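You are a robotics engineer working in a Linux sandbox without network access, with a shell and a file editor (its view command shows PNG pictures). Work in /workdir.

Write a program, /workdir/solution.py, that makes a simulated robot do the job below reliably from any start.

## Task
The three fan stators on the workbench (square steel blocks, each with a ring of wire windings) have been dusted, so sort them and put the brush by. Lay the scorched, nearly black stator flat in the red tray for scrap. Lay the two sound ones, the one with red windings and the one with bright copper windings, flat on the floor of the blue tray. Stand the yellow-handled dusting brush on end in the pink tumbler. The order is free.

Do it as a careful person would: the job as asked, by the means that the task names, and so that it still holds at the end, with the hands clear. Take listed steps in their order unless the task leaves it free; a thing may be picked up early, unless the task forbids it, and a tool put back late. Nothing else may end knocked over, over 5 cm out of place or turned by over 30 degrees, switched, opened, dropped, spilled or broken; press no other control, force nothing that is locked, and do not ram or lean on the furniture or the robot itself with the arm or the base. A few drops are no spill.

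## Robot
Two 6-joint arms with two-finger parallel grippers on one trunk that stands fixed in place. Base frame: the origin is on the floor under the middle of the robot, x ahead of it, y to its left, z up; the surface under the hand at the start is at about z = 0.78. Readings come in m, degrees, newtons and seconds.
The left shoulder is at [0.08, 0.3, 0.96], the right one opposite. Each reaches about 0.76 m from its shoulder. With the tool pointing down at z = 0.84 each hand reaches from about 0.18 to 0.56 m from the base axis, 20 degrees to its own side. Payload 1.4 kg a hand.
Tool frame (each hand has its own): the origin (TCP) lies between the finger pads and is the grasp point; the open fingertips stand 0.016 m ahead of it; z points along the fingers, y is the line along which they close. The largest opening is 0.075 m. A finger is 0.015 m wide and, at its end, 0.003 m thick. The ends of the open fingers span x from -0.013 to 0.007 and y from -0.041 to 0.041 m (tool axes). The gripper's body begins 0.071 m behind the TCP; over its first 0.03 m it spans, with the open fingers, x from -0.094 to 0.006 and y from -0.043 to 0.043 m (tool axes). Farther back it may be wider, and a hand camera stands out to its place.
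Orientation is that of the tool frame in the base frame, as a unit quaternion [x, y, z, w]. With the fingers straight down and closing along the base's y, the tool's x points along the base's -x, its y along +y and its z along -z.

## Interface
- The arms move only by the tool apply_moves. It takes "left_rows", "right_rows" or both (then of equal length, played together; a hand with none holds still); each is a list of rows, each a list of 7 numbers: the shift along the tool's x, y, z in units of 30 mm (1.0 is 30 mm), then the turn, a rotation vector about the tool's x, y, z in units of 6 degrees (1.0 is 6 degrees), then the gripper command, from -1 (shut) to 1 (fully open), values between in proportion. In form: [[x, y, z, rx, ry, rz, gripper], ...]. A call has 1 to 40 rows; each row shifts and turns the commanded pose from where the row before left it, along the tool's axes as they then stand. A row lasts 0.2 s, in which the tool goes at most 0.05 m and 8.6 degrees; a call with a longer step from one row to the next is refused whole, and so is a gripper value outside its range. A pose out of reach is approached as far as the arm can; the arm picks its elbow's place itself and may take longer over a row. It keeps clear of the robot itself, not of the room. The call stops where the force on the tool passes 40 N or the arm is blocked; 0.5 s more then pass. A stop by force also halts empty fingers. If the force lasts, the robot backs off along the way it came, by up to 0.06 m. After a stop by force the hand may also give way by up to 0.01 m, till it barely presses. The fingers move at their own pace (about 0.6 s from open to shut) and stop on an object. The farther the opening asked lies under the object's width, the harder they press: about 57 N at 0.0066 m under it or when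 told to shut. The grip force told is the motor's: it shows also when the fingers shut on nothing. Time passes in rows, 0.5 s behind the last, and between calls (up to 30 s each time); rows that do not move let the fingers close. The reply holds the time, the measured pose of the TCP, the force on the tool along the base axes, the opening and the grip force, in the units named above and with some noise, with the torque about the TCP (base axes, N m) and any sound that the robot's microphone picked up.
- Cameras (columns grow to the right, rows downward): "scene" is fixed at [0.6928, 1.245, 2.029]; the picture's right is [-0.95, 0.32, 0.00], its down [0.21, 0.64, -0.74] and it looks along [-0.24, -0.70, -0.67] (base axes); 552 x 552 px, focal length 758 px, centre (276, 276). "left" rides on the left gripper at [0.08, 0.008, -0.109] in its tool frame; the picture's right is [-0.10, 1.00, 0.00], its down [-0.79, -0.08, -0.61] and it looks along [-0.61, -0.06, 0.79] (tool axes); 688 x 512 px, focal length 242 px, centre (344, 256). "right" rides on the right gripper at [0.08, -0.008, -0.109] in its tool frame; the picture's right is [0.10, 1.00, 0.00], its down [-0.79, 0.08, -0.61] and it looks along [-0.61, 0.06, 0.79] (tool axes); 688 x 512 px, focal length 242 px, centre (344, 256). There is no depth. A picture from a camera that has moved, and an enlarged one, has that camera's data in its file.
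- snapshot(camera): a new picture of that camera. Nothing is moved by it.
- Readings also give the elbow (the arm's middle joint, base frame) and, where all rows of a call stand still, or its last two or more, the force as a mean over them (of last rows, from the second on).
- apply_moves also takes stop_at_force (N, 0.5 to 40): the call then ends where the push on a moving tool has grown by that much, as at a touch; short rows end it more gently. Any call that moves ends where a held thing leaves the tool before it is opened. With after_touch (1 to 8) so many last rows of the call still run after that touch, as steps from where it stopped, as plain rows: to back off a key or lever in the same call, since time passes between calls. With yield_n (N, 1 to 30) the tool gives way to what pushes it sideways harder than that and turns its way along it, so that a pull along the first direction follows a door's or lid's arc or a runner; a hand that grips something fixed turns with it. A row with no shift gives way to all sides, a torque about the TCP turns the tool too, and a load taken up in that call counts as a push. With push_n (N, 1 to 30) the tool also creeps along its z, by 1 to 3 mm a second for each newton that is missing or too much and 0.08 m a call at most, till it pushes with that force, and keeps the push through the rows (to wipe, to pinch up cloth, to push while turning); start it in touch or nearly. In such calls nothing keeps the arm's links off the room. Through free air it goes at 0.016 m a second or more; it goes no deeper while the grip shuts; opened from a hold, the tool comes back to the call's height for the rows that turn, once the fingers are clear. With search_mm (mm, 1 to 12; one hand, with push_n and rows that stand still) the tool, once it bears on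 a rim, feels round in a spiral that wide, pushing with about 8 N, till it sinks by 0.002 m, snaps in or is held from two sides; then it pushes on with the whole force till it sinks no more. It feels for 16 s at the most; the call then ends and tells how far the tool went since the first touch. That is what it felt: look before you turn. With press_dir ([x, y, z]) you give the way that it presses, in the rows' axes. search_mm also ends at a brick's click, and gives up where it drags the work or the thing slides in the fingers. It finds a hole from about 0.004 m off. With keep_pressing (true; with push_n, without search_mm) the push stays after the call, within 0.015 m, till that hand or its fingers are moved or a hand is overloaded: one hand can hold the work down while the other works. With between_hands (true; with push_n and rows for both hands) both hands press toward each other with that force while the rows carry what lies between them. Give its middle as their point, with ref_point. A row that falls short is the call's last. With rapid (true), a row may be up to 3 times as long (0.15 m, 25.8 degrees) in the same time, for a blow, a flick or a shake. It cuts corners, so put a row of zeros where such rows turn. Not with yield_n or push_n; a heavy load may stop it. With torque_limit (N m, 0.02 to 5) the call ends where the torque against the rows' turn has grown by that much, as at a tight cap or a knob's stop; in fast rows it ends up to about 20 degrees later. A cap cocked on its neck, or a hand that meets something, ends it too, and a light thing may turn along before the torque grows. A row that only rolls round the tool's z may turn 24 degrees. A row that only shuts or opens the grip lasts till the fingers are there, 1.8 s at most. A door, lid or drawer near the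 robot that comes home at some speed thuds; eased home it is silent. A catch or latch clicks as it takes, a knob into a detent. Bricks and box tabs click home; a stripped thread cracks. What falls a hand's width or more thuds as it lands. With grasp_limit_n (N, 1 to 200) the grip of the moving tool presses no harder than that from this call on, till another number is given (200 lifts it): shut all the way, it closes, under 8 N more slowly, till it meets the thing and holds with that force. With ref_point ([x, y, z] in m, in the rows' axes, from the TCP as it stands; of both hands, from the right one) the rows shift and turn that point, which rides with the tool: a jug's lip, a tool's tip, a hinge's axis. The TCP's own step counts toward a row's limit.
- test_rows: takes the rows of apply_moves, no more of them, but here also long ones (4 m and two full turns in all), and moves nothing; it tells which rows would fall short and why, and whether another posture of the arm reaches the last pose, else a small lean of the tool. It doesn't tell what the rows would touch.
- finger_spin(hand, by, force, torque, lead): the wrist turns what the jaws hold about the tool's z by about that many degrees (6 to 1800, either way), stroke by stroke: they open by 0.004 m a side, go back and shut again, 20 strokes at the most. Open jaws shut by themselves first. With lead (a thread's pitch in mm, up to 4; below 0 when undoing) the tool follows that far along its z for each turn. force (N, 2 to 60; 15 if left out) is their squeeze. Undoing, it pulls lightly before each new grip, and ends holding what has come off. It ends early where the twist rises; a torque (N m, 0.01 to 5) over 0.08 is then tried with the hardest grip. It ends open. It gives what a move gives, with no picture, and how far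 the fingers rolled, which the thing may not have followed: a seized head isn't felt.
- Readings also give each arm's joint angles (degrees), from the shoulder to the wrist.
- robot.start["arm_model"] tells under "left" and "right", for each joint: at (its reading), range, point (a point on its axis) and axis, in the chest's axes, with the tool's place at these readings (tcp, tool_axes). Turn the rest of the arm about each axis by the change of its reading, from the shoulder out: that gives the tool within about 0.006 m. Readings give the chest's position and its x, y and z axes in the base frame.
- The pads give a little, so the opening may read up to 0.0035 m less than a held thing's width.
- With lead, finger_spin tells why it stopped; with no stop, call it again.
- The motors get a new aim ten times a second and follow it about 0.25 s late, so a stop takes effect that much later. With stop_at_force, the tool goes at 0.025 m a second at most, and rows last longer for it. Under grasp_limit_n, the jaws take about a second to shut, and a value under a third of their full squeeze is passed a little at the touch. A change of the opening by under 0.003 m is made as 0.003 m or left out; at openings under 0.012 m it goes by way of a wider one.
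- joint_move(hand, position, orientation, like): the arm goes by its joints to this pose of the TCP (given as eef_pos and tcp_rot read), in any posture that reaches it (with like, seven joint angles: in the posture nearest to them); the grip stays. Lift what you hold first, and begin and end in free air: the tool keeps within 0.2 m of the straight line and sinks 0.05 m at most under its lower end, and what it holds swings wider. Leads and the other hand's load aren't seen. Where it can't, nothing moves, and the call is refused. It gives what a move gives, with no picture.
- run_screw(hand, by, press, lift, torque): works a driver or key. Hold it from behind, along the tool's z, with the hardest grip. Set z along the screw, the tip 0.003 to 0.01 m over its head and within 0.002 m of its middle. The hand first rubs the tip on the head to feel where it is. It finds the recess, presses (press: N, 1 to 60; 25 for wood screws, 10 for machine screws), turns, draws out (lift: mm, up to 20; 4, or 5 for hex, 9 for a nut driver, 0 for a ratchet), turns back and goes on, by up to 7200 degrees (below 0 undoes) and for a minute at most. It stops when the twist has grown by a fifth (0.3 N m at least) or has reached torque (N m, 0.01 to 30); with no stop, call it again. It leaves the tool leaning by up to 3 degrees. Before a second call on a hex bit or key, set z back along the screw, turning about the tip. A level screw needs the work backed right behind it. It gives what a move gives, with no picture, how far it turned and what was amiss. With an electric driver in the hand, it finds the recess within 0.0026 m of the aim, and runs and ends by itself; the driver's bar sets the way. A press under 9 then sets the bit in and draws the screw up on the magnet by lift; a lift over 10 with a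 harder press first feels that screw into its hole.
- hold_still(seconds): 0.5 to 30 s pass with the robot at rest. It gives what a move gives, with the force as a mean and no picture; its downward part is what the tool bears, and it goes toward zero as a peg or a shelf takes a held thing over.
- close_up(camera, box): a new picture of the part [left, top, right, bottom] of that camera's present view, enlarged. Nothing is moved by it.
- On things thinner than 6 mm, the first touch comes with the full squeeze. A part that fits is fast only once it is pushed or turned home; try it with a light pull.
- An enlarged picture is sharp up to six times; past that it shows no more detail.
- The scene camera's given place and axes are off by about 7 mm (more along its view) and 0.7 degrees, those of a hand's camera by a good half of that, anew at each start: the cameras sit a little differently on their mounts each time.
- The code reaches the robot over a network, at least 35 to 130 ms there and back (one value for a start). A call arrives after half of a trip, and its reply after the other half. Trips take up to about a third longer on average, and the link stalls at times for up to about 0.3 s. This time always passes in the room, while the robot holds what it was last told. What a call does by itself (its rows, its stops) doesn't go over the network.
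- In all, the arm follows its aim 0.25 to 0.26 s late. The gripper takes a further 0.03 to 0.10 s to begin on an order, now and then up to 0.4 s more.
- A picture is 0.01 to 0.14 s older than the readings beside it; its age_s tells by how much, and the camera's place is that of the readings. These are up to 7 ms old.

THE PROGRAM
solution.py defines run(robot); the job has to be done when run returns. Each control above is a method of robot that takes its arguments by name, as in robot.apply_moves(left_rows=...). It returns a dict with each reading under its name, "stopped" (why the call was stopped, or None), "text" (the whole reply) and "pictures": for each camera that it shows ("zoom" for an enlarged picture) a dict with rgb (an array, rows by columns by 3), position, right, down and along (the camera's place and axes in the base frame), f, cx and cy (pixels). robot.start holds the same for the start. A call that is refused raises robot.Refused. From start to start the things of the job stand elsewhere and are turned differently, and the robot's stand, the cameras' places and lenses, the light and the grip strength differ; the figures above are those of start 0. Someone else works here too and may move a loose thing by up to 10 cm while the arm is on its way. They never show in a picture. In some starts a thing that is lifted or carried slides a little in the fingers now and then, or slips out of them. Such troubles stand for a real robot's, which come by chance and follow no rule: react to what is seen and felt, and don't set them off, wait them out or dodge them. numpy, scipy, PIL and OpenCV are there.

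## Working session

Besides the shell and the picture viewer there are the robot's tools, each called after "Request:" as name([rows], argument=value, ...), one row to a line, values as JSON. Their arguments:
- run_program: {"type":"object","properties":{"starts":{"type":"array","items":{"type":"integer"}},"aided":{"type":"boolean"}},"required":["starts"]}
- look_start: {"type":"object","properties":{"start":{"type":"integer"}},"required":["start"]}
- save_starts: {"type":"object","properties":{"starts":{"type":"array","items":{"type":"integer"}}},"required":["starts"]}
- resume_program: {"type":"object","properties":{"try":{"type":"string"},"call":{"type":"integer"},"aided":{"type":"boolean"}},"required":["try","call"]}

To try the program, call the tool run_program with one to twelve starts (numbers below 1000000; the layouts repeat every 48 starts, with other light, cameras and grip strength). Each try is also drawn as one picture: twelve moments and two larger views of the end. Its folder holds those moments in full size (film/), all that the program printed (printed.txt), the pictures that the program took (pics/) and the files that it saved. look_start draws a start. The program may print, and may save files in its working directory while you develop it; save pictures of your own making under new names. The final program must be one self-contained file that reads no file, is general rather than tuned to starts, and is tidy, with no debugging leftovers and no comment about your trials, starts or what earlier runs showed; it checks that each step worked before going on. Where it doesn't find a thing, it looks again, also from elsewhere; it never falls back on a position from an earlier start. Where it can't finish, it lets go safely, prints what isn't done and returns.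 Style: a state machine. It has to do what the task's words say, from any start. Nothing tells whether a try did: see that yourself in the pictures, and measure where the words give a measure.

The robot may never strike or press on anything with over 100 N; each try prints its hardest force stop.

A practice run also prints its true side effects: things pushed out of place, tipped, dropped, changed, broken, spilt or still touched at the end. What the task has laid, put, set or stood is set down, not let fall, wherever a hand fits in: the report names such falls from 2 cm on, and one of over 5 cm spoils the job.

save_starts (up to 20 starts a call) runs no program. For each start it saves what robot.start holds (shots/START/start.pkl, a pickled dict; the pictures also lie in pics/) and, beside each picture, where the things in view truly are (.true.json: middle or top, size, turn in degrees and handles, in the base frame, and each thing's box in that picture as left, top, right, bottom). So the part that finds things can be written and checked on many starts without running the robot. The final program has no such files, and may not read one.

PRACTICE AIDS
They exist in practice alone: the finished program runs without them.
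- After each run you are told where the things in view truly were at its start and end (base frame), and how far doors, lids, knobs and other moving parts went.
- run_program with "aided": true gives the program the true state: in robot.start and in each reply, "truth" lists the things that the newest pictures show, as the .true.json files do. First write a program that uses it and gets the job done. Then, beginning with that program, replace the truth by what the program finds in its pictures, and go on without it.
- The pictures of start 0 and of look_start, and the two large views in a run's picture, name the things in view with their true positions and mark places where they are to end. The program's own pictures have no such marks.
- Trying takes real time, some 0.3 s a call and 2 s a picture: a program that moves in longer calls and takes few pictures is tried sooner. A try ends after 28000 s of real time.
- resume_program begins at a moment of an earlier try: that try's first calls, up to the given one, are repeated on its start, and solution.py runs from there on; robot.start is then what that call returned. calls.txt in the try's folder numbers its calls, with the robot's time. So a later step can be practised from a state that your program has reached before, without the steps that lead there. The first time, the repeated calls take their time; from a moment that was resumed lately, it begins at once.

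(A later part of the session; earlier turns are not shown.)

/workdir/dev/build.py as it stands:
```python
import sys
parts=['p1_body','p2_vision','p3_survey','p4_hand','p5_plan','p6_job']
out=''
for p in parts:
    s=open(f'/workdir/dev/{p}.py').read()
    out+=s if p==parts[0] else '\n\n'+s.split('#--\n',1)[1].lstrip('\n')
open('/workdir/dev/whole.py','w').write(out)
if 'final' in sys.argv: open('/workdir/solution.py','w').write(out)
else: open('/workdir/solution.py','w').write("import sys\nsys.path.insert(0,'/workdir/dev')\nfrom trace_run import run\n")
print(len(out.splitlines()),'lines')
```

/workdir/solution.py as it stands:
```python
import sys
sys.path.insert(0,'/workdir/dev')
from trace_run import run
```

```bash
cd /workdir/dev; cat p4_hand.py p5_plan.py
```

```text
from p3_survey import *
#--

# ---------------------------------------------------------------- moving

class Stopped(Exception):
    """A move ended early: by force, by a blocked arm or because the load was lost."""


class Hand:
    """One arm with its gripper and camera.

    The pose that the motors state is not quite the true one: error is the difference, as last
    seen. The soft joints lag and sag: trim is how far the command leads for that.
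    """
    PARKINGS = (70.0, 105.0, 140.0, 35.0)
    TRIM_LOW = np.array([-0.025, -0.025, -0.022, -0.1, -0.1, -0.1])
    TRIM_HIGH = np.array([0.025, 0.025, 0.045, 0.1, 0.1, 0.1])

    def __init__(self, robot, name):
        self.robot, self.name = robot, name
        self.arm = Arm(1 if name == "left" else -1)
        self.reading = robot.start
        self.command = self.stated
        self.error, self.trim = np.zeros(6), np.zeros(6)
        self.opening = FULL_GAP
        self.held = None
        self.parking, self.parked = self.PARKINGS[0], False
        self.camera = Camera(robot, name, self)

    @property
    def stated(self):
        quaternion = self.reading[self.name + "_tcp_rot"]
        return Pose(np.array(self.reading[self.name + "_eef_pos"]),
                    Rotation.from_quat(quaternion).as_matrix())

    @property
    def pose(self):
        return moved(self.stated, self.error)

    @property
    def gap(self):
        return self.reading[self.name + "_finger_gap"]

    @property
    def load(self):
        """The held thing in the base frame; held itself is in the tool's."""
        return Thing(self.held.name, self.pose @ self.held.pose)

    def balls(self):
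        balls = self.arm.balls(self.arm.solve(self.stated), self.gap)
        return carried(self.pose @ self.stated.inverse(), balls)

    def play(self, rows):
        grip = 2 * self.opening / FULL_GAP - 1
        rows = [[*(float(value) for value in row), grip] for row in rows]
        for first in range(0, len(rows), 40):
            try:
                self.reading = self.robot.apply_moves(**{self.name + "_rows": rows[first:first + 40]})
                reason = self.reading["stopped"]
            except self.robot.Refused as refusal:
                reason = str(refusal)
            if reason:
                self.command, self.trim = self.stated, np.zeros(6)
                raise Stopped(reason)

    def grip(self, opening):
        self.opening = opening
        self.play([np.zeros(6)])

    def follow(self, path, stride):
        """Lead the tool through some poses, easing in and out, by at most a stride a row."""
        self.parked = False
        aims = moved(moved(path, -self.error), self.trim)
        places = np.concatenate([self.command.p[None], aims.p])
        turns = Rotation.from_matrix(np.concatenate([self.command.R[None], aims.R]))
        spans = np.maximum(norm(np.diff(places, axis=0)) / stride,
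                           (turns[:-1].inv() * turns[1:]).magnitude() / np.radians(8))
        knots = np.concatenate([[0], np.cumsum(spans + 1e-6)])
        shares = np.linspace(0, 1, int(np.ceil(1.4 * knots[-1])) + 1)
        times = np.clip(shares - 0.4 * np.sin(2 * np.pi * shares) / (2 * np.pi), 0, 1) * knots[-1]
        poses = Pose(np.stack([np.interp(times, knots, axis) for axis in places.T], axis=-1),
                     Slerp(knots, turns)(times).as_matrix())
        steps = poses[:-1].inverse() @ poses[1:]
        self.command = poses[-1]
        self.play(np.hstack([steps.p / 0.03, np.degrees(Rotation.from_matrix(steps.R).as_rotvec()) / 6]))

    def go(self, pose, stride=0.02):
        self.follow(pose[None], stride)

    def settle(self, pose, tolerance, rounds=5):
        """Trim the command till the tool is at a pose, less nicely in height; tells if it came near."""
        weights = np.array([1, 1, 0.4, 1, 1, 1])
        for _ in range(rounds):
            lack = change_between(self.pose, pose)
            if within(lack * weights, tolerance, 2.0):
                return True
            self.trim = np.clip(self.trim + lack, self.TRIM_LOW, self.TRIM_HIGH)
            self.go(pose)
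        return within(change_between(self.pose, pose) * weights, tolerance + 0.003, 4.0)

    def reach(self, pose, tolerance, stride=0.02):
        self.go(pose, stride)
        return self.settle(pose, tolerance)

    def touch_down(self, pose, stride):
        """Go down to a pose and on till something bears the tool; tells how high over it that is."""
        self.trim[2] = min(self.trim[2], 0)
        self.go(pose, stride)
        for _ in range(4):
            height = self.pose.p[2]
            self.trim[2] -= 0.006
            self.go(pose)
            if height - self.pose.p[2] < 0.002:
                break
        return self.pose.p[2] - pose.p[2]

    def travel(self, goal, things, floor=BENCH):
        """Go to a pose round the things: an empty hand keeps high, a load stays low."""
        self.error = np.zeros(6)
        if not self.held:
            self.trim = np.zeros(6)
        first, last = self.arm.solve(self.stated), self.arm.solve(goal)
        straight = np.linspace(first, last, 4)
        shares = np.linspace(0, 1, 8)[1:, None]
        weights = np.array([1, 1, 1, 0.6, 0.4, 0.3])

        def route(detours):
            both, apart = detours[:, :6], detours[:, 6:]
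            nodes = straight + np.stack([0 * both, both + apart, both - apart, 0 * both], axis=1)
            nodes[:, 1:3] = np.clip(nodes[:, 1:3], self.arm.low + 0.05, self.arm.high - 0.05)
            legs = np.diff(nodes, axis=1)
            return (nodes[:, :-1, None] + legs[:, :, None] * shares).reshape(len(nodes), -1, 6), legs

        def worth(detours):
            q, legs = route(detours)
            balls = self.arm.balls(q, self.gap)
            if self.held:
                load = carried(self.arm.links(q)[0] @ self.held.pose, self.held.balls())
                balls = np.concatenate([balls, load], axis=-2)
            height = lowest(balls) - floor
            cost = 12 * np.maximum(1 - np.minimum(clearance(balls, things), height - 0.01) / 0.035, 0) ** 2
            cost += 1.5 * ramp(height, 0.05, 0.2) if self.held else 1.5 * ramp(height, 0.13, 0.03)
            lengths = norm(legs * weights)
            along = np.repeat(lengths, len(shares), axis=1) + 0.1
            return -(cost * along).sum(axis=1) / len(shares) - (lengths + 0.5 * lengths ** 2).sum(axis=1)

        detour, _ = maximise(worth, np.zeros(12), np.repeat([0.25, 0.12], 6), 12, 70)
        self.follow(self.arm.links(route(detour[None])[0][0])[0], 0.035 if self.held else 0.048)

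    def parking_pose(self, heading):
        heading *= self.arm.side
        return Pose(self.arm.base + about(2, heading) @ [0.26, 0, 0.08], tool_axes(heading, 25.0))

    def choose_parking(self, things, eye):
        """Change to a parking place that hides less of the things from the scene camera."""
        points = np.concatenate([thing.pose.to_world(circle(8) * thing.half) for thing in things])

        def hidden(heading):
            balls = self.arm.balls(self.arm.solve(self.parking_pose(heading)), FULL_GAP)
            return (sight_room(points, eye, balls) < 0.01).sum()

        best = min(self.PARKINGS, key=hidden)
        if hidden(best) < hidden(self.parking) - 1:
            self.parking, self.parked = best, False

    def park(self, things, floor=BENCH):
        """Swing out to the side, clear of the scene camera's view and of the other arm."""
        if not self.parked:
            self.opening = FULL_GAP
            self.travel(self.parking_pose(self.parking), things, floor)
            if not within(change_between(self.stated, self.command), 0.03, 6.0):
                self.command = self.stated
            self.parked = True

    def sight(self, thing, others, doubt):
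        """Learn the hand's error from a look at a thing whose place is known.

        Gives the thing as seen, or None, and whether it was where it should be.
        """
        view = self.camera.view(thing, min(doubt.reach, 0.05), others)
        if view is None:
            return None, False
        seen, match = fit(view, [thing.spun(s * doubt.spin) for s in (-1, 1)], doubt)
        if match < SEEN[thing.kind]:
            return None, False
        error = change_between(self.stated, thing.pose @ seen.pose.inverse() @ self.pose)
        in_place = within(error, 0.032, 14.0)
        if in_place:
            self.error = error
        return seen, in_place

    def look_at_load(self):
        """Notice if the held thing has clearly slid or swung between the fingers."""
        load, tool = self.load, self.pose
        view = self.camera.view(load, 0.025)
        if view is None:
            return
        axes = tool.R[:, [2, 0, 1]]
        swings = [Thing(load.name, tool @ Pose.turned(about(1, swing)) @ self.held.pose)
                  for swing in np.arange(-60, 61, 15.0)]
        slid, match = fit(view, [load], Doubt(0.03, 0.004, 0.001, 1.5, 1.5), axes)
        swung, swung_match = fit(view, swings, Doubt(0.03, 0.004, 0.001, 1.5, 6.0), axes)
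        shift = np.cross(slid.pose.p - load.pose.p, unit(load.pose.p - view.eye))
        if swung_match > max(match + 0.15, SEEN[load.kind]):
            self.held = Thing(load.name, tool.inverse() @ swung.pose)
        elif match > SEEN[load.kind] and norm(shift) > 0.008:
            self.held = Thing(load.name, tool.inverse() @ slid.pose)
from p4_hand import *
#--

# ---------------------------------------------------------------- planning

OPENINGS = {"stator": FULL_GAP, "brush": 0.052}
HOVER = 0.07
DETOUR_COST = 1.5


def copies(thing):
    """The turns about its own axes that leave a thing's shape the same."""
    spin, flip = grid([0.0, 90.0, 180.0, 270.0] if thing.kind == "stator" else [0.0], [0.0, 180.0])
    return Pose.turned(about(2, spin) @ about(0, flip))


def grips_for(thing):
    """Tool poses in the thing's frame, and what speaks against each."""
    if thing.kind == "stator":
        lean, offset = grid(np.arange(-50, 61, 5.0), [0.0, 0.016])
        places = np.stack([-np.sign(lean) * offset, 0 * lean, 0 * lean + 0.004], axis=-1)
        return Pose(places, tool_axes(0 * lean, lean)), (lean / 45) ** 2 + 0.7 * (offset > 0)
    heading, lean, along = grid([0.0, 180.0], np.arange(-25, 41, 5.0), [-0.042, 0.036])
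    axes = tool_axes(heading, lean)
    tips = np.stack([along, 0 * along, 0.006 * np.abs(np.sin(np.radians(lean))) - 0.005], axis=-1)
    return Pose(tips - 0.016 * axes[..., 2], axes), (lean / 45) ** 2 + 4.5 * (along < 0)


def hooks_for(stator):
    """Tool poses in a stator's frame with the shut fingertips in its bore, and their costs."""
    heading, lean = grid(np.arange(0, 90, 15.0), np.arange(20, 61, 5.0))
    axes = tool_axes(heading, lean)
    tips = about(2, heading) @ [-0.002, 0, stator.half[2] - 0.009]
    return Pose(tips - 0.016 * axes[..., 2], axes), 0.5 * (lean / 45) ** 2


@dataclass
class Site:
    """Poses in which a thing is taken up or set down, in a container or on the bench."""
    poses: Pose
    costs: np.ndarray
    container: Thing = None

    @property
    def rise(self):
        """How far over its pose a thing is clear of the container's walls."""
        return 2 * self.container.half[2] + 0.02 if self.container else HOVER


@dataclass
class Move:
    name: str
    hand: Hand
    pick: Pose
    grip: Pose
    site: Site
    cost: float
    drag: bool = False


class Planner:
    """Chooses hand, grip and place for one thing.

    A whim adds chance to the costs, so that what has failed is not simply repeated.
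    """

    def __init__(self, name, things, overview, whim, tight=False):
        self.name, self.things, self.overview, self.whim = name, things, overview, whim
        self.tight = tight  # whether next to no room will do
        self.others = [thing for thing in things.values() if thing.name != name]
        self.model = Thing(name, ORIGIN)
        self.grips, self.against = grips_for(self.model)

    def goal_site(self):
        container = self.things[GOALS[self.name]]
        if container.kind == "tumbler":
            spin, end, lean = grid(np.arange(0, 360, 10.0), [-90.0, 90.0], [-8.0, 0.0, 8.0])
            turns = about(2, spin) @ about(1, end + lean)
            poses = Pose(container.pose.p + 0.0435 * turns[..., 0] * -np.sign(end)[:, None], turns)
            return Site(poses, 0.6 * (lean != 0), container)
        spare = container.half[:2] - 0.046
        x, y, spin = grid(np.linspace(-1, 1, 9) * spare[0], np.linspace(-1, 1, 5) * spare[1],
                          np.arange(0, 90, 15.0))
        height = 0 * x + TRAY_FLOOR - container.half[2] + self.model.half[2]
        poses = container.pose @ Pose(np.stack([x, y, height], axis=-1), about(2, spin))
        room = clearance(carried(poses, self.model.balls()), self.others)
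        costs = 3 * ramp(room, 0.03, 0) ** 2
        mates = [name for name in STATORS if name != self.name and GOALS[name] == container.name]
        if any(name not in self.things or not container.holds(self.things[name]) for name in mates):
            costs += 4 * ramp(np.abs(x), 0.04, 0.02)
        best = [i for i in np.argsort(costs)[:90] if room[i] > 0.007]
        return self.all_ways(poses[best], costs[best], container)

    def room_on_bench(self, poses):
        """The room round the thing at poses on the bench; none where the bench isn't bare."""
        balls = carried(poses, self.model.balls())
        ground = (balls[..., None, :3] * [1, 1, 0] + circle(4, 0.02, BENCH)).reshape(len(balls), -1, 3)
        bare = self.overview.sample("wood", self.overview.picture.project(ground), 5.0) > 0.6
        if self.name in self.things:
            itself = np.append(self.things[self.name].pose.p, norm(self.model.half) + 0.008)
            bare |= sight_room(ground, self.overview.eye, itself[None]) < 0
        return np.where(bare.all(axis=1), clearance(balls, self.others), 0)

    def bench_site(self):
        """Bare places on the bench, to change the grip or the hand at."""
        span = 90 if self.model.kind == "stator" else 360
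        x, y, spin = grid(np.arange(0.28, 0.57, 0.04), np.arange(-0.24, 0.25, 0.04), np.arange(0, span, 30.0))
        poses = Pose(np.stack([x, y, 0 * x + BENCH + self.model.half[2]], axis=-1), about(2, spin))
        room = self.room_on_bench(poses)
        good = np.flatnonzero(room > 0.02)
        good = good[::len(good) // 150 + 1]
        return self.all_ways(poses[good], ramp(room[good], 0.05, 0.02))

    def all_ways(self, poses, costs, container=None):
        alike = copies(self.model)
        return Site((poses[:, None] @ alike).flat(), np.repeat(costs, len(alike.p)), container)

    def table(self, arm, site, grips, gap=None):
        """The cost of each grip at each pose of a site; infinite where the hand can't be there."""
        tools = site.poses[:, None] @ grips
        low, high = arm.solve(tools), arm.solve(tools.shifted(site.rise * UP))
        slack = np.minimum(arm.slack(low), arm.slack(high))
        in_tumbler = bool(site.container) and site.container.kind == "tumbler"
        able = (slack > (0 if self.tight else 4)) & (tools.R[..., 2, 2] < (0.5 if in_tumbler else -0.3))
        balls = arm.balls(low[able], OPENINGS[self.model.kind] if gap is None else gap)
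        bulky = np.ones(balls.shape[-2], bool)
        bulky[:2 * len(arm.FINGER)] = np.tile(arm.FINGER[:, 1] < -0.03, 2)
        height = lowest(balls[:, bulky]) - BENCH
        room = np.minimum(clearance(balls, self.others, 0.0 if self.tight else 0.007), height)
        elbow = np.degrees(np.minimum(low[able], high[able])[:, 2])
        cost = (1.5 * ramp(slack[able], 20, 0) ** 2 + 4 * ramp(elbow, 60, 38) ** 2
                + 3 * ramp(room, 0.025, 0) ** 2 + 0.5 * ramp(height, 0.04, 0.02))
        if in_tumbler:
            watched = site.container.pose.p + np.concatenate(
                [circle(4, 0.03, 0.05), np.outer([0.08, 0.11, 0.14], UP)])
            hidden = sight_room(watched, self.overview.eye, arm.balls(high[able], 0.025)) < 0.008
            cost += 5 * hidden.mean(axis=-1)
        costs = np.full(able.shape, np.inf)
        costs[able] = np.where(room > (0 if self.tight else 0.005), cost, np.inf)
        return costs + site.costs[:, None]

    def start_site(self):
        return self.all_ways(self.things[self.name].pose[None], [0.0])

    def least(self, arm, site):
        """The least cost of each grip anywhere at a site."""
        return self.table(arm, site, self.grips).min(axis=0, initial=np.inf)

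    def with_onward(self, site, hands):
        """The site with the cost added of going on from each of its places to the goal."""
        goal, ways = self.goal_site(), len(copies(self.model).p)
        onward = np.min([self.table(hand.arm, site, self.grips) + self.against + self.least(hand.arm, goal)
                         for hand in hands], axis=(0, 2))
        return replace(site, costs=np.repeat(onward.reshape(-1, ways).min(axis=1), ways) + DETOUR_COST)

    def carrying(self, hands, site):
        """The cheapest move of each hand that carries the thing to a site."""
        start = self.start_site()
        for hand in hands:
            costs = self.table(hand.arm, start, self.grips) + self.against + self.least(hand.arm, site)
            costs += self.whim(costs.shape)
            way, grip = np.unravel_index(costs.argmin(), costs.shape)
            yield Move(self.name, hand, start.poses[way], self.grips[grip], site, costs.min())

    def dragging(self, hands):
        """The cheapest move of each hand that draws a stator along the bench, nearer to hand."""
        thing, start = self.things[self.name], self.start_site()
        shifts = np.multiply.outer(np.arange(0.03, 0.13, 0.015), circle(24))
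        poses = thing.pose.shifted(shifts.reshape(-1, 3))
        room = np.minimum.accumulate(self.room_on_bench(poses).reshape(len(shifts), -1)).ravel()
        free = room > 0.012
        site = self.with_onward(self.all_ways(poses[free], ramp(room[free], 0.04, 0.012)), hands)
        hooks, against = hooks_for(thing)
        shifts = site.poses.p - thing.pose.p
        for hand in hands if free.any() else ():
            first = np.tile(self.table(hand.arm, start, hooks, 0.0), (free.sum(), 1))
            tools = site.poses[:, None] @ hooks
            pulling = dot(tools.R[..., 2], shifts[:, None]) < 0
            costs = first + self.table(hand.arm, site, hooks, 0.0) + against + 8 * norm(shifts)[:, None]
            costs = np.where(pulling, costs, np.inf) + self.whim(costs.shape)
            end, hook = np.unravel_index(costs.argmin(), costs.shape)
            yield Move(self.name, hand, site.poses[end].shifted(-shifts[end]), hooks[hook],
                       Site(site.poses[end], None), costs.min(), drag=True)

    def direct_moves(self, hands):
        return list(self.carrying(hands, self.goal_site()))

    def detours(self, hands):
        """Moves to a better place on the bench, from where the thing then goes to its goal."""
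        thing = self.things[self.name]
        moves = list(self.carrying(hands, self.with_onward(self.bench_site(), hands)))
        if thing.kind == "stator" and thing.is_flat and floor_at(thing.pose.p, self.others) == BENCH:
            moves += self.dragging(hands)
        return moves

    def best_place(self, hand, site):
        """The pose at a site in which a hand best sets down what it holds, or None."""
        grip = hand.held.pose.inverse()
        way = norm(hand.arm.solve(site.poses @ grip) - hand.arm.solve(hand.stated))
        costs = self.table(hand.arm, site, grip[None])[:, 0] + 0.25 * way + self.whim(way.shape)
        return site.poses[costs.argmin()] if np.isfinite(costs).any() else None
```

```bash
cd /workdir/dev; cat p6_job.py; cat trace_run.py brief.py
```

```text
from p5_plan import *
#--

# ---------------------------------------------------------------- the job

GRIP_WIDTHS = {"stator": (0.055, 0.0635), "brush": (0.008, 0.034)}
MOST_TRIES = 8
MOST_AIMS = 5
MOST_STOPS = 15
GOOD_ENOUGH = 4.0
LOOKOUTS = [(0.48, 0.0), (0.42, -0.3), (0.42, 0.3), (0.12, -0.55), (0.12, 0.55)]


class State(Enum):
    START = auto()
    SURVEY = auto()
    SEARCH = auto()
    CHOOSE = auto()
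    APPROACH = auto()
    DRAG = auto()
    GRASP = auto()
    CARRY = auto()
    AIM = auto()
    SET_DOWN = auto()
    RELEASE = auto()
    RECOVER = auto()
    GIVE_UP = auto()
    DONE = auto()


class Job:
    """The state machine. Each state is a method that gives the next state."""

    def __init__(self, robot):
        self.hands = [Hand(robot, "left"), Hand(robot, "right")]
        self.scene = Camera(robot, "scene", watched=self.hands)
        self.hand = self.hands[0]  # the one at work
        self.things = {}           # where each thing was last seen
        self.clues = {}            # where a missing thing was lost from view
        self.laid = set()          # the things that were set down gently at their goals
        self.tries, self.failures, self.searches = Counter(), Counter(), Counter()
        self.stops = self.aims = 0
        self.overview = self.move = self.place = None
        self.chance = np.random.default_rng(0)

    def run(self):
        state = State.START
        while state is not State.DONE:
            try:
                state = getattr(self, state.name.lower())()
            except Stopped as reason:
                print(f"Stopped in {state.name}: {reason}")
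                self.stops += 1
                state = State.RECOVER if self.stops <= MOST_STOPS else State.GIVE_UP
        undone = [f"the {name} is not in the {GOALS[name]}" for name in GOALS if not self.placed(name)]
        print("Not done: " + "; ".join(undone) if undone else "All done.")

    # ---- what is known

    def others(self, *names):
        return [thing for thing in self.things.values() if thing.name not in names]

    def placed(self, name):
        container = self.things.get(GOALS[name])
        return name in self.things and bool(container) and container.holds(self.things[name])

    def forget(self, name, clue):
        self.things.pop(name, None)
        self.laid.discard(name)
        self.clues[name] = clue

    def planner(self, name, failures, tight):
        def whim(shape):
            return 0.6 * max(failures - 1, 0) * self.chance.random(shape)

        return Planner(name, self.things, self.overview, whim, tight)

    def holding(self):
        return bool(self.hand.held) and self.hand.gap > 0.005

    # ---- finding the things

    def start(self):
        for self.hand in self.hands:
            if self.hand.pose.p[2] < BENCH + 0.17:
                self.hand.go(self.hand.pose.shifted(0.09 * UP), 0.04)
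            self.hand.park([], BENCH + 0.1)
        return State.SURVEY

    def survey(self):
        for self.hand in self.hands:
            self.hand.park(self.others())
        self.scene.calibrate()
        survey = Survey(self.scene, self.things, self.clues)
        self.overview = survey.overview
        self.things.update(survey.found)
        for hand in self.hands if self.things else ():
            hand.choose_parking(self.others(), self.overview.eye)
        return State.SEARCH if all(hand.parked for hand in self.hands) else State.SURVEY

    def search(self):
        """Look from above with the hands' cameras for what the scene camera has not shown."""
        missing = [name for name in SIZES if name not in self.things and self.searches[name] < 3]
        self.searches.update(missing)
        clues = [self.clues[name][:2] for name in missing if name in self.clues]
        for spot in clues + LOOKOUTS:
            if all(name in self.things for name in missing):
                break
            self.hand = self.hands[int(spot[1] < 0)]
            way = np.array(spot) - self.hand.arm.base[:2]
            heading = np.degrees(np.arctan2(way[1], way[0]))
            out = np.clip(norm(way) - 0.1, 0.22, 0.5)
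            lean = np.clip(np.degrees(np.arctan2(norm(way) - out + 0.11, 0.3)) - 15, 10, 45)
            lookout = Pose(self.hand.arm.base + about(2, heading) @ [out, 0, 0.04], tool_axes(heading, lean))
            self.hand.travel(lookout, self.others(), BENCH + 0.1)
            self.hand.camera.calibrate()
            self.things = {**Survey(self.hand.camera, self.things, self.clues).found, **self.things}
            self.hand.park(self.others(), BENCH + 0.1)
        return State.CHOOSE

    def choose(self):
        """Take the easiest thing next; go by way of the bench where the direct move is poor."""
        open_names = [name for name in GOALS
                      if name in self.things and GOALS[name] in self.things
                      and self.tries[name] < MOST_TRIES
                      and not (self.placed(name) and (name in self.laid or name == "brush"))]

        options = []
        for tight in (False, True):
            planners = [self.planner(name, self.failures[name], tight) for name in open_names]
            options = [replace(move, cost=move.cost + 0.8 * self.failures[move.name])
                       for planner in planners for move in planner.direct_moves(self.hands)]
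            if all(move.cost > GOOD_ENOUGH for move in options):
                options += [move for planner in planners if not self.placed(planner.name)
                            for move in planner.detours(self.hands)]
            options = [move for move in options if np.isfinite(move.cost)]
            if options:
                break
        if not options:
            return State.DONE
        self.move = min(options, key=lambda move: move.cost + 1.5 * (move.name == "brush"))
        self.hand = self.move.hand
        self.tries[self.move.name] += 1
        self.failures[self.move.name] += 1  # till it has worked
        return State.APPROACH

    # ---- taking up

    def approach(self):
        """Come down over the thing in two steps, with a look after each."""
        hand, name = self.hand, self.move.name
        thing, grasp = self.things[name], self.move.pick @ self.move.grip
        hand.opening = OPENINGS[thing.kind]
        hand.travel(grasp.shifted(HOVER * UP), self.others())
        hand.camera.calibrate()
        near = 0.035 if thing.kind == "stator" else 0.025
        for height, doubt in ((HOVER, Doubt(0.04, 0.008, 0.007, 3.0, 4.0)),
                              (near, Doubt(0.012, 0.002, 0.002, 1.0, 1.5))):
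            if not hand.reach(grasp.shifted(height * UP), 0.006 if height == HOVER else 0.002):
                return State.RECOVER
            seen, in_place = hand.sight(thing, self.others(name), doubt)
            if not in_place:
                self.forget(name, thing.pose.p)
                if seen:
                    seen = levelled(seen, hand.pose.p)
                    self.things[name] = seen.resting(floor_at(seen.pose.p, self.others()))
                return State.RECOVER
        if not hand.settle(grasp.shifted(near * UP), 0.0015):
            return State.RECOVER
        return State.DRAG if self.move.drag else State.GRASP

    def drag(self):
        """Hook the shut fingers into a far stator's bore and draw it nearer."""
        hand, move = self.hand, self.move
        hand.grip(0.0)
        if hand.touch_down(move.pick @ move.grip, 0.008) < 0.01:
            hand.go(move.site.poses @ move.grip, 0.008)
            self.things[move.name] = Thing(move.name, move.site.poses)
            self.failures[move.name] = 0
        hand.trim[:] = 0
        hand.go(hand.pose.shifted(HOVER * UP), 0.012)
        return State.SURVEY

    def grasp(self):
        hand, name = self.hand, self.move.name
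        thing, grasp = self.things[name], self.move.pick @ self.move.grip
        if thing.kind == "stator":
            hand.trim[2] = min(hand.trim[2], 0)
            hand.go(grasp, 0.008)
            if hand.pose.p[2] < grasp.p[2] + 0.02:
                hand.settle(grasp, 0.002, rounds=3)
            if hand.pose.p[2] > grasp.p[2] + 0.009:  # a finger has landed on something
                return State.RECOVER
        else:
            hand.touch_down(grasp, 0.006)  # the fingertips rest on the bench
        hand.grip(0.0)
        narrowest, widest = GRIP_WIDTHS[thing.kind]
        if not narrowest < hand.gap < widest:
            hand.grip(OPENINGS[thing.kind])
            return State.RECOVER
        hand.held = Thing(name, self.move.grip.inverse())
        self.forget(name, thing.pose.p)
        hand.trim[2] = 0.015 if thing.kind == "stator" else 0.0
        in_tray = floor_at(thing.pose.p, self.others()) > BENCH
        hand.reach(grasp.shifted((HOVER if in_tray else 0.045) * UP), 0.008, 0.012)
        self.aims = 0
        return State.CARRY

    # ---- setting down

    def carry(self):
        """Choose the place for the thing as it really sits in the hand, and go over it."""
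        hand, move = self.hand, self.move
        if not self.holding():
            return State.RECOVER
        hand.look_at_load()
        self.aims += 1
        planner, self.place = self.planner(move.name, self.aims - 1, tight=True), None
        if self.aims <= MOST_AIMS:
            if move.site.container:
                move.site = planner.goal_site()
            self.place = planner.best_place(hand, move.site)
        if self.place is None:
            move.site = planner.bench_site()
            self.place = planner.best_place(hand, move.site)
        if self.place is None:
            back = Thing(move.name, move.pick @ move.grip @ hand.held.pose).resting(BENCH)
            self.place = back.pose
        hand.travel(self.tool_over(move.site.rise), self.others())
        return State.AIM

    def tool_over(self, height):
        """The tool's pose with its load at a height over its place."""
        return (self.place @ self.hand.held.pose.inverse()).shifted(height * UP)

    def container_stays(self):
        """Look with the scene camera whether the container is where it was; note it if not."""
        container = self.move.site.container
        view = self.scene.view(container, 0.08, [self.hand.load])
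        if view is None:
            return container.kind == "tray"
        spins = [0.0] if container.kind == "tumbler" else np.arange(-45, 46, 15.0)
        seen, match = fit(view, [container.spun(spin) for spin in spins], Doubt(0.11, 0.005, 0, 0, 4.0))
        stays = within(change_between(container.pose, seen.pose), 0.012, 6 if container.kind == "tray" else 999)
        if stays and match > 0.2:
            return True
        if match < SEEN[container.kind]:
            return container.kind == "tray"
        shift = seen.pose @ container.pose.inverse()
        for thing in self.others():
            if thing is container or thing.kind == "stator" and container.holds(thing):
                self.things[thing.name] = Thing(thing.name, shift @ thing.pose)
        return False

    def sight_brush(self):
        """Learn how far the held brush's lower end is off sideways, with the scene camera."""
        hand = self.hand
        stated = Thing("brush", hand.stated @ hand.held.pose)
        view = self.scene.view(stated, 0.02, self.others())
        if view is None:
            return False
        seen, match = fit(view, [stated.spun(spin) for spin in (-5, 5)],
                          Doubt(0.04, 0.012, 0.0, 1.5, 10.0), view.picture.pose.R)
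        if match > SEEN["brush"]:
            ray = seen.foot - view.eye
            hand.error[:3] = view.eye + ray * (stated.foot[2] - view.eye[2]) / ray[2] - stated.foot
        return match > SEEN["brush"]

    def aim(self):
        """Over the place, check the container and the load, and line the one up with the other."""
        hand, site = self.hand, self.move.site
        hand.settle(self.tool_over(site.rise), 0.006)
        for _ in range(3 if site.container else 0):
            hand.look_at_load()
            if not self.container_stays():
                return State.CARRY
            if site.container.kind == "tumbler":
                sure = self.sight_brush()
            else:
                blockers = self.others(site.container.name) + [hand.load]
                _, sure = hand.sight(site.container, blockers, Doubt(0.036, 0.007, 0.007, 2.5, 4.0))
            off = change_between(hand.pose, self.tool_over(site.rise))
            if not (sure and within(off, 0.045, 20.0) and hand.reach(self.tool_over(site.rise), 0.003)):
                return State.CARRY
            if within(off, 0.012, 6.0):
                break
        return State.SET_DOWN

    def set_down(self):
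        hand, site = self.hand, self.move.site
        if site.container and site.container.kind == "tumbler":
            entered = hand.reach(self.tool_over(0.05), 0.004, 0.012) and self.container_stays()
            down = entered and hand.reach(self.tool_over(0.0), 0.003, 0.01) and self.container_stays()
        else:
            hand.reach(self.tool_over(0.02), 0.004, 0.012)
            down = hand.touch_down(self.tool_over(0.0), 0.006) < 0.014
        if self.holding() and (down or self.aims > MOST_AIMS):
            return State.RELEASE
        return State.RECOVER

    def release(self):
        """Open, draw back, and see that the thing has stayed."""
        hand, container = self.hand, self.move.site.container
        thing = Thing(self.move.name, self.place)
        hand.held = None
        hand.grip(FULL_GAP if container else OPENINGS[thing.kind])
        self.things[thing.name] = thing
        self.failures[thing.name] = 0
        if container:
            self.laid.add(thing.name)
        if container and container.kind == "tumbler":
            back = hand.pose.shifted(0.012 * UP - 0.05 * hand.pose.R[:, 2])
            hand.go(back, 0.012)
            hand.go(back.shifted(0.07 * UP))
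        else:
            hand.trim[:] = 0
            hand.go(hand.pose.shifted(HOVER * UP), 0.012)
            _, in_place = hand.sight(thing, self.others(thing.name), Doubt(0.018, 0.005, 0.004, 2.0, 4.0))
            if not in_place:
                self.clues[thing.name] = self.things.pop(thing.name).pose.p
        return State.SURVEY

    def recover(self):
        """Rise clear; go on carrying what is still held, else look afresh."""
        hand = self.hand
        if self.holding():
            lack = BENCH + self.move.site.rise - hand.load.bottom
            hand.reach(hand.pose.shifted(max(0.02, lack) * UP), 0.008)
            return State.CARRY
        if hand.held:
            self.clues[hand.held.name], hand.held = hand.pose.p, None
            hand.trim[:] = 0
        if hand.pose.p[2] < BENCH + 0.16:
            hand.go(hand.pose.shifted(0.06 * UP), 0.015)
        return State.SURVEY

    def give_up(self):
        """Lower what is held till it rests, let go and rise clear."""
        hand = self.hand
        if self.holding():
            with suppress(Stopped):
                hand.go(hand.pose.shifted((BENCH - hand.load.bottom) * UP), 0.008)
        with suppress(Stopped):
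            hand.grip(FULL_GAP)
            hand.go(hand.pose.shifted(HOVER * UP), 0.015)
        return State.DONE


def run(robot):
    Job(robot).run()
"""dev wrapper: runs whole.py, tracing states, fits, plans; the program itself gets no truth"""
import pickle,time,traceback,numpy as np,cv2
import whole as W
NAMES={'scorched fan stator':'scorched stator','red fan stator':'red stator','copper fan stator':'copper stator','yellow dusting brush':'brush','pink tumbler':'tumbler','red tray':'red tray','blue tray':'blue tray'}
L=[];FORCES=[];FITS=[];TR={};S={'t':0,'n':0,'state':''}
def say(*a): L.append(f"{S['n']:3d} {S['t']:5.1f} "+' '.join(str(x) for x in a))
def mm(v): return str((np.asarray(v)*1000).round().astype(int).tolist()).replace(' ','')
def c6(c): return mm(c[:3])+str(np.degrees(c[3:]).round().astype(int).tolist()).replace(' ','')
class Proxy:
    def __init__(s,r): s.r=r;s.start=r.start;s.Refused=r.Refused;s.note(r.start)
    def note(s,r):
        S['t']=r.get('time_s',S['t'])
        for t in r.get('truth',[]):
            if t['name'] in NAMES and 'centre' in t: TR[NAMES[t['name']]]=t
    def __getattr__(s,k):
        def f(**kw):
            r=getattr(s.r,k)(**kw);S['n']+=1;s.note(r)
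            if r.get('stopped'): say('  STOP',r['stopped'][:100])
            if k=='apply_moves':
                h='left' if 'left_rows' in kw else 'right';F=np.linalg.norm(r[h+'_force'])
                if F>25: say('  force',np.round(r[h+'_force']),'q',np.round(r[h+'_joint angles']))
                FORCES.append((S['n'],S['state'],r[h+'_force'],r[h+'_joint angles']))
                if 'hear' in r['text'] or 'sound' in r['text']: say('  sound',[l for l in r['text'].split('\n') if 'hear' in l or 'sound' in l])
            return r
        return f
def wrap(o,name,after):
    g=getattr(o,name)
    def f(*a,**k):
        r=g(*a,**k);after(r,*a,**k);return r
    setattr(o,name,f)
def on_fit(r,view,guesses,doubt,axes=None):
    th,m=r;FITS.append(dict(n=S['n'],state=S['state'],rgb=cv2.imencode('.jpg',view.picture.rgb,[1,95])[1],pose=(view.picture.pose.p,view.picture.pose.R),f=view.picture.focal,c=view.picture.centre,name=th.name,p=th.pose.p,R=th.pose.R,match=m,guess=[(g.pose.p,g.pose.R) for g in guesses],doubt=tuple(vars(doubt).values()),marks=[(k.feature,k.weight,th.pose.to_world(k.points)) for k in W.marks_in(view,th)],truth=TR.get(th.name)))
    if S['state'] not in('survey','search'): say('  fit',th.name,f'{m:.2f}','d',c6(W.change_between(W.Pose(guesses[0].pose.p,guesses[len(guesses)//2].pose.R),th.pose))[:-1].split('][')[0]+']')
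def run(robot):
    t0=time.time();wrap(W,'fit',on_fit)
    wrap(W.Hand,'settle',lambda r,h,pose,tol,**k:say('  settle',r,c6(W.change_between(h.pose,pose)),'trim',c6(h.trim)) if not r or W.norm(pose.p-h.pose.p)>tol else None)
    wrap(W.Hand,'touch_down',lambda r,h,*a:say('  touch',round(r*1e3),'trim',round(h.trim[2]*1e3)))
    wrap(W.Hand,'grip',lambda r,h,o:say('  gap',h.gap) if not o else None)
    wrap(W.Hand,'sight',lambda r,h,th,*a:say('  sight',th.name,r[1],'err',c6(h.error)))
    wrap(W.Job,'sight_brush',lambda r,j:say('  sight_brush',r,'err',c6(j.hand.error),'vs truth',mm(j.hand.load.pose.p-TR['brush']['centre']) if TR else ''))
    wrap(W.Hand,'look_at_load',lambda r,h:say('  load',True,c6(W.change_between(J.move.grip.inverse(),h.held.pose)),'gap',h.gap))
    wrap(W.Camera,'calibrate',lambda r,c:say('  cal',c.name,round(c.trust,2)) if S.get(c.name)!=c.trust and not S.update({c.name:c.trust}) else None)
    wrap(W.Survey,'__init__',lambda r,s,c,k,cl:say('  found',c.name,' '.join(n[:3]+n.split()[-1][:2]+(mm((t.pose.p-TR[n]['centre'])[:2]) if n in TR else mm(t.pose.p[:2]))+('' if abs(t.pose.R[2,2])>.99 else f'tilt{np.degrees(np.arccos(abs(t.pose.R[2,2]))):.0f}') for n,t in s.found.items())))
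    def chosen(r,j):
        if r is W.State.APPROACH:
            m=j.move;g=m.pick@m.grip;say('  move',m.name,m.hand.name,f'cost {m.cost:.1f}','lean',round(np.degrees(np.arcsin(-g.R[2,0]))),'grip',mm(m.grip.p),'DRAG '+mm((m.site.poses.p-m.pick.p)[:2]) if m.drag else '','to',m.site.container and m.site.container.name)
    wrap(W.Job,'choose',chosen)
    for st in W.State:
        n=st.name.lower()
        if n=='done': continue
        def mk(n,g):
            def f(j):
                S['state']=n;h=j.hand
                say(n.upper(),*(('z',mm([h.load.pose.p[2]-j.place.p[2]]),'true',mm(np.array(TR[j.move.name]['centre'])-j.place.p) if TR else '') if n=='release' else ()));return g(j)
            return f
        setattr(W.Job,n,mk(n,getattr(W.Job,n)))
    try:
        J=W.Job(Proxy(robot));J.run()
    except Exception: say(traceback.format_exc());print(traceback.format_exc()[-700:])
    finally:
        open('trace.txt','w').write('\n'.join(L)+'\n');pickle.dump(FITS,open('fits.pkl','wb'));pickle.dump(FORCES,open('forces.pkl','wb'))
        print('calls',S['n'],'t',S['t'],'real',round(time.time()-t0),'tries',dict(J.tries))
"""brief view of traces: python3 brief.py RUNPATTERN"""
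import sys,glob,re
for d in sorted(glob.glob('/workdir/runs/'+sys.argv[1])):
    print('==',d.split('/')[-1]);line=''
    for l in open(d+'/trace.txt'):
        m=re.match(r'\s*(\d+)\s+([\d.]+) (.*)',l)
        if not m: print(l.rstrip()[:150]);continue
        n,_,t=m.groups();t=t.strip()
        if t.startswith('move'): print(line);line=f'{n} '+t[5:]+' |'
        elif t.startswith('fit'):
            w=t.split();sc=float([x for x in w if re.fullmatch(r'-?\d\.\d\d',x)][0])
            if sc<0.5 and 'stator' not in t or sc<0.42: line+=f' {n}fit:{w[1]}{sc}'
        elif t.startswith('found'):
            k=len(t.split())-2;bad=[x for x in t.split()[2:] if 'tilt' in x and not x.startswith('brubr') or max(abs(int(v)) for v in re.search(r'\[(.*)\]',x).group(1).split(','))>9]
            if k<7 or bad: line+=f' {n}found{k}{t.split()[1][0]}:'+','.join(bad)
        elif t.startswith('cal'):
            if float(t.split()[-1])<(0.4 if 'scene' in t else 0.9): line+=' '+t
        elif t.startswith('sight_brush'): line+=' sb:'+t.split()[1][0]+re.search(r'err (\[.*?\])',t).group(1)+t.split('truth')[-1].strip()
        elif t.startswith('sight'):
            if 'False' in t: line+=f' {n}sightF:'+t.split()[1]
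        elif t.startswith('load'):
            v=[abs(int(x)) for x in re.findall(r'-?\d+',t.split('gap')[0])]
            if 'False' in t or max(v[:3])>6 or max(v[3:])>5: line+=f' {n}'+t.replace('True ','').replace(' ','')
        elif t.startswith('settle'):
            if 'False' in t: line+=f' {n}settleF'+t.split()[2]
        elif t.startswith('touch'): line+=' t'+t.split()[1]+'/'+t.split()[3]
        elif t.startswith('gap'): line+=' g'+t.split()[1][3:]
        elif t.startswith('RELEASE'): line+=' REL'+t.split('true')[-1].strip()
        elif t in('RECOVER','CARRY','GIVE_UP','LOWER'): line+=f' {n}{t[:3]}'
        elif t.isupper(): pass
        else: line+=f' {n}<{t[:70]}>'
    print(line)
```

```bash
cd /workdir/dev; python3 build.py final; head -c 300 /workdir/solution.py; grep -n "from p[0-9]" /workdir/solution.py
```

```text
1696 lines
"""Sort three fan stators into two trays and stand the dusting brush in the tumbler."""
from collections import Counter
from contextlib import suppress
from dataclasses import dataclass, replace
from enum import Enum, auto

import cv2
import numpy as np
from scipy.optimize import linear_sum_assignme
```

Request:
run_program(starts=[100,101])

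```text
start 100: the program ran to its end; ended at 230 s after 227 calls; force stops 0; side effects: none; picture: runs/014_start100/film.png
truly, at the start (base frame, m): scorched fan stator middle [0.414, 0.036, 0.802], turned -1.0 degrees; red tray top [0.428, 0.27, 0.783], turned 84.0 degrees; red fan stator middle [0.572, -0.128, 0.799], turned -97.0 degrees; blue tray top [0.413, -0.413, 0.783], turned 90.0 degrees; copper fan stator middle [0.55, -0.001, 0.804], turned 92.0 degrees; yellow dusting brush middle [0.412, -0.11, 0.785], turned 73.0 degrees; pink tumbler middle [0.623, 0.089, 0.829], turned 71.0 degrees; red tray middle [0.428, 0.27, 0.805], turned 84.0 degrees; blue tray middle [0.413, -0.413, 0.794], turned 90.0 degrees; stator bolt middle [0.617, 0.3, 0.783], turned -130.0 degrees; fan rotor middle [0.667, 0.201, 0.796], turned -70.0 degrees; fan regulator board middle [0.68, -0.425, 0.788], turned -86.0 degrees; hank of copper wire middle [0.815, -0.195, 0.786], turned -80.0 degrees
truly, at the end (base frame, m): scorched fan stator middle [0.429, 0.268, 0.805], turned -6.0 degrees; red tray top [0.428, 0.27, 0.783], turned 84.0 degrees; red fan stator middle [0.418, -0.451, 0.802], turned 178.0 degrees; blue tray top [0.413, -0.413, 0.783], turned 90.0 degrees; copper fan stator middle [0.42, -0.374, 0.806], turned -1.0 degrees; yellow dusting brush middle [0.603, 0.064, 0.858], turned -67.0 degrees; pink tumbler middle [0.597, 0.074, 0.829], turned 58.0 degrees; blue tray middle [0.413, -0.413, 0.794], turned 90.0 degrees
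truly, parts that move: bench scale tare button slides from 0 (shut) to 2 (open) mm: -0 at the start, -0 to -0 on the way, -0 at the end; test key slides from 0 (shut) to 2 (open) mm: -0 at the start, -0 to -0 on the way, -0 at the end; tester power key slides from 0 (shut) to 2 (open) mm: -0 at the start, -0 to -0 on the way, -0 at the end
All done.

start 101: the program ran to its end; ended at 280 s after 278 calls; force stops 0; side effects: tumbler tipped; tumbler was pushed out of place; picture: runs/014_start101/film.png
truly, at the start (base frame, m): scorched fan stator middle [0.42, 0.135, 0.802], turned -135.0 degrees; red tray top [0.416, 0.296, 0.783], turned -134.0 degrees; red fan stator middle [0.528, -0.094, 0.799], turned -56.0 degrees; blue tray top [0.425, -0.325, 0.783], turned -178.0 degrees; copper fan stator middle [0.627, -0.07, 0.804], turned 34.0 degrees; yellow dusting brush middle [0.402, -0.043, 0.785], turned 43.0 degrees; pink tumbler middle [0.632, 0.109, 0.829], turned -18.0 degrees; red tray middle [0.416, 0.296, 0.805], turned -134.0 degrees; blue tray middle [0.425, -0.325, 0.794], turned -178.0 degrees; stator bolt middle [0.567, 0.35, 0.783], turned -130.0 degrees; fan rotor middle [0.617, 0.251, 0.796], turned -70.0 degrees; fan regulator board middle [0.63, -0.375, 0.788], turned -86.0 degrees; stator bolt middle [0.635, 0.383, 0.783], turned -60.0 degrees; fan capacitor middle [0.6, 0.54, 0.787], turned -30.0 degrees; hank of copper wire middle [0.765, -0.145, 0.786], turned -80.0 degrees; lead of the bench iron middle [0.775, -0.449, 0.786]
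truly, at the end (base frame, m): scorched fan stator middle [0.415, 0.297, 0.805], turned -134.0 degrees; red tray top [0.416, 0.296, 0.783], turned -134.0 degrees; red fan stator middle [0.504, -0.332, 0.802], turned -91.0 degrees; blue tray top [0.438, -0.325, 0.783], turned -179.0 degrees; copper fan stator middle [0.424, -0.332, 0.806], turned 2.0 degrees; yellow dusting brush middle [0.537, 0.088, 0.788], turned -163.0 degrees; pink tumbler middle [0.586, 0.112, 0.809], turned 116.0 degrees; blue tray middle [0.438, -0.325, 0.794], turned -179.0 degrees; red tray middle [0.416, 0.296, 0.805], turned -134.0 degrees
truly, parts that move: test key slides from 0 (shut) to 2 (open) mm: -0 at the start, -0 to -0 on the way, -0 at the end; tester power key slides from 0 (shut) to 2 (open) mm: -0 at the start, -0 to -0 on the way, -0 at the end; bench scale tare button slides from 0 (shut) to 2 (open) mm: -0 at the start, -0 to -0 on the way, -0 at the end; bottom right small parts cabinet drawer slides from 0 (shut) to 125 (open) mm: 0 at the start, 0 to 0 on the way, 0 at the end; third right small parts cabinet drawer slides from 0 (shut) to 125 (open) mm: 0 at the start, 0 to 0 on the way, 0 at the end
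All done.
```

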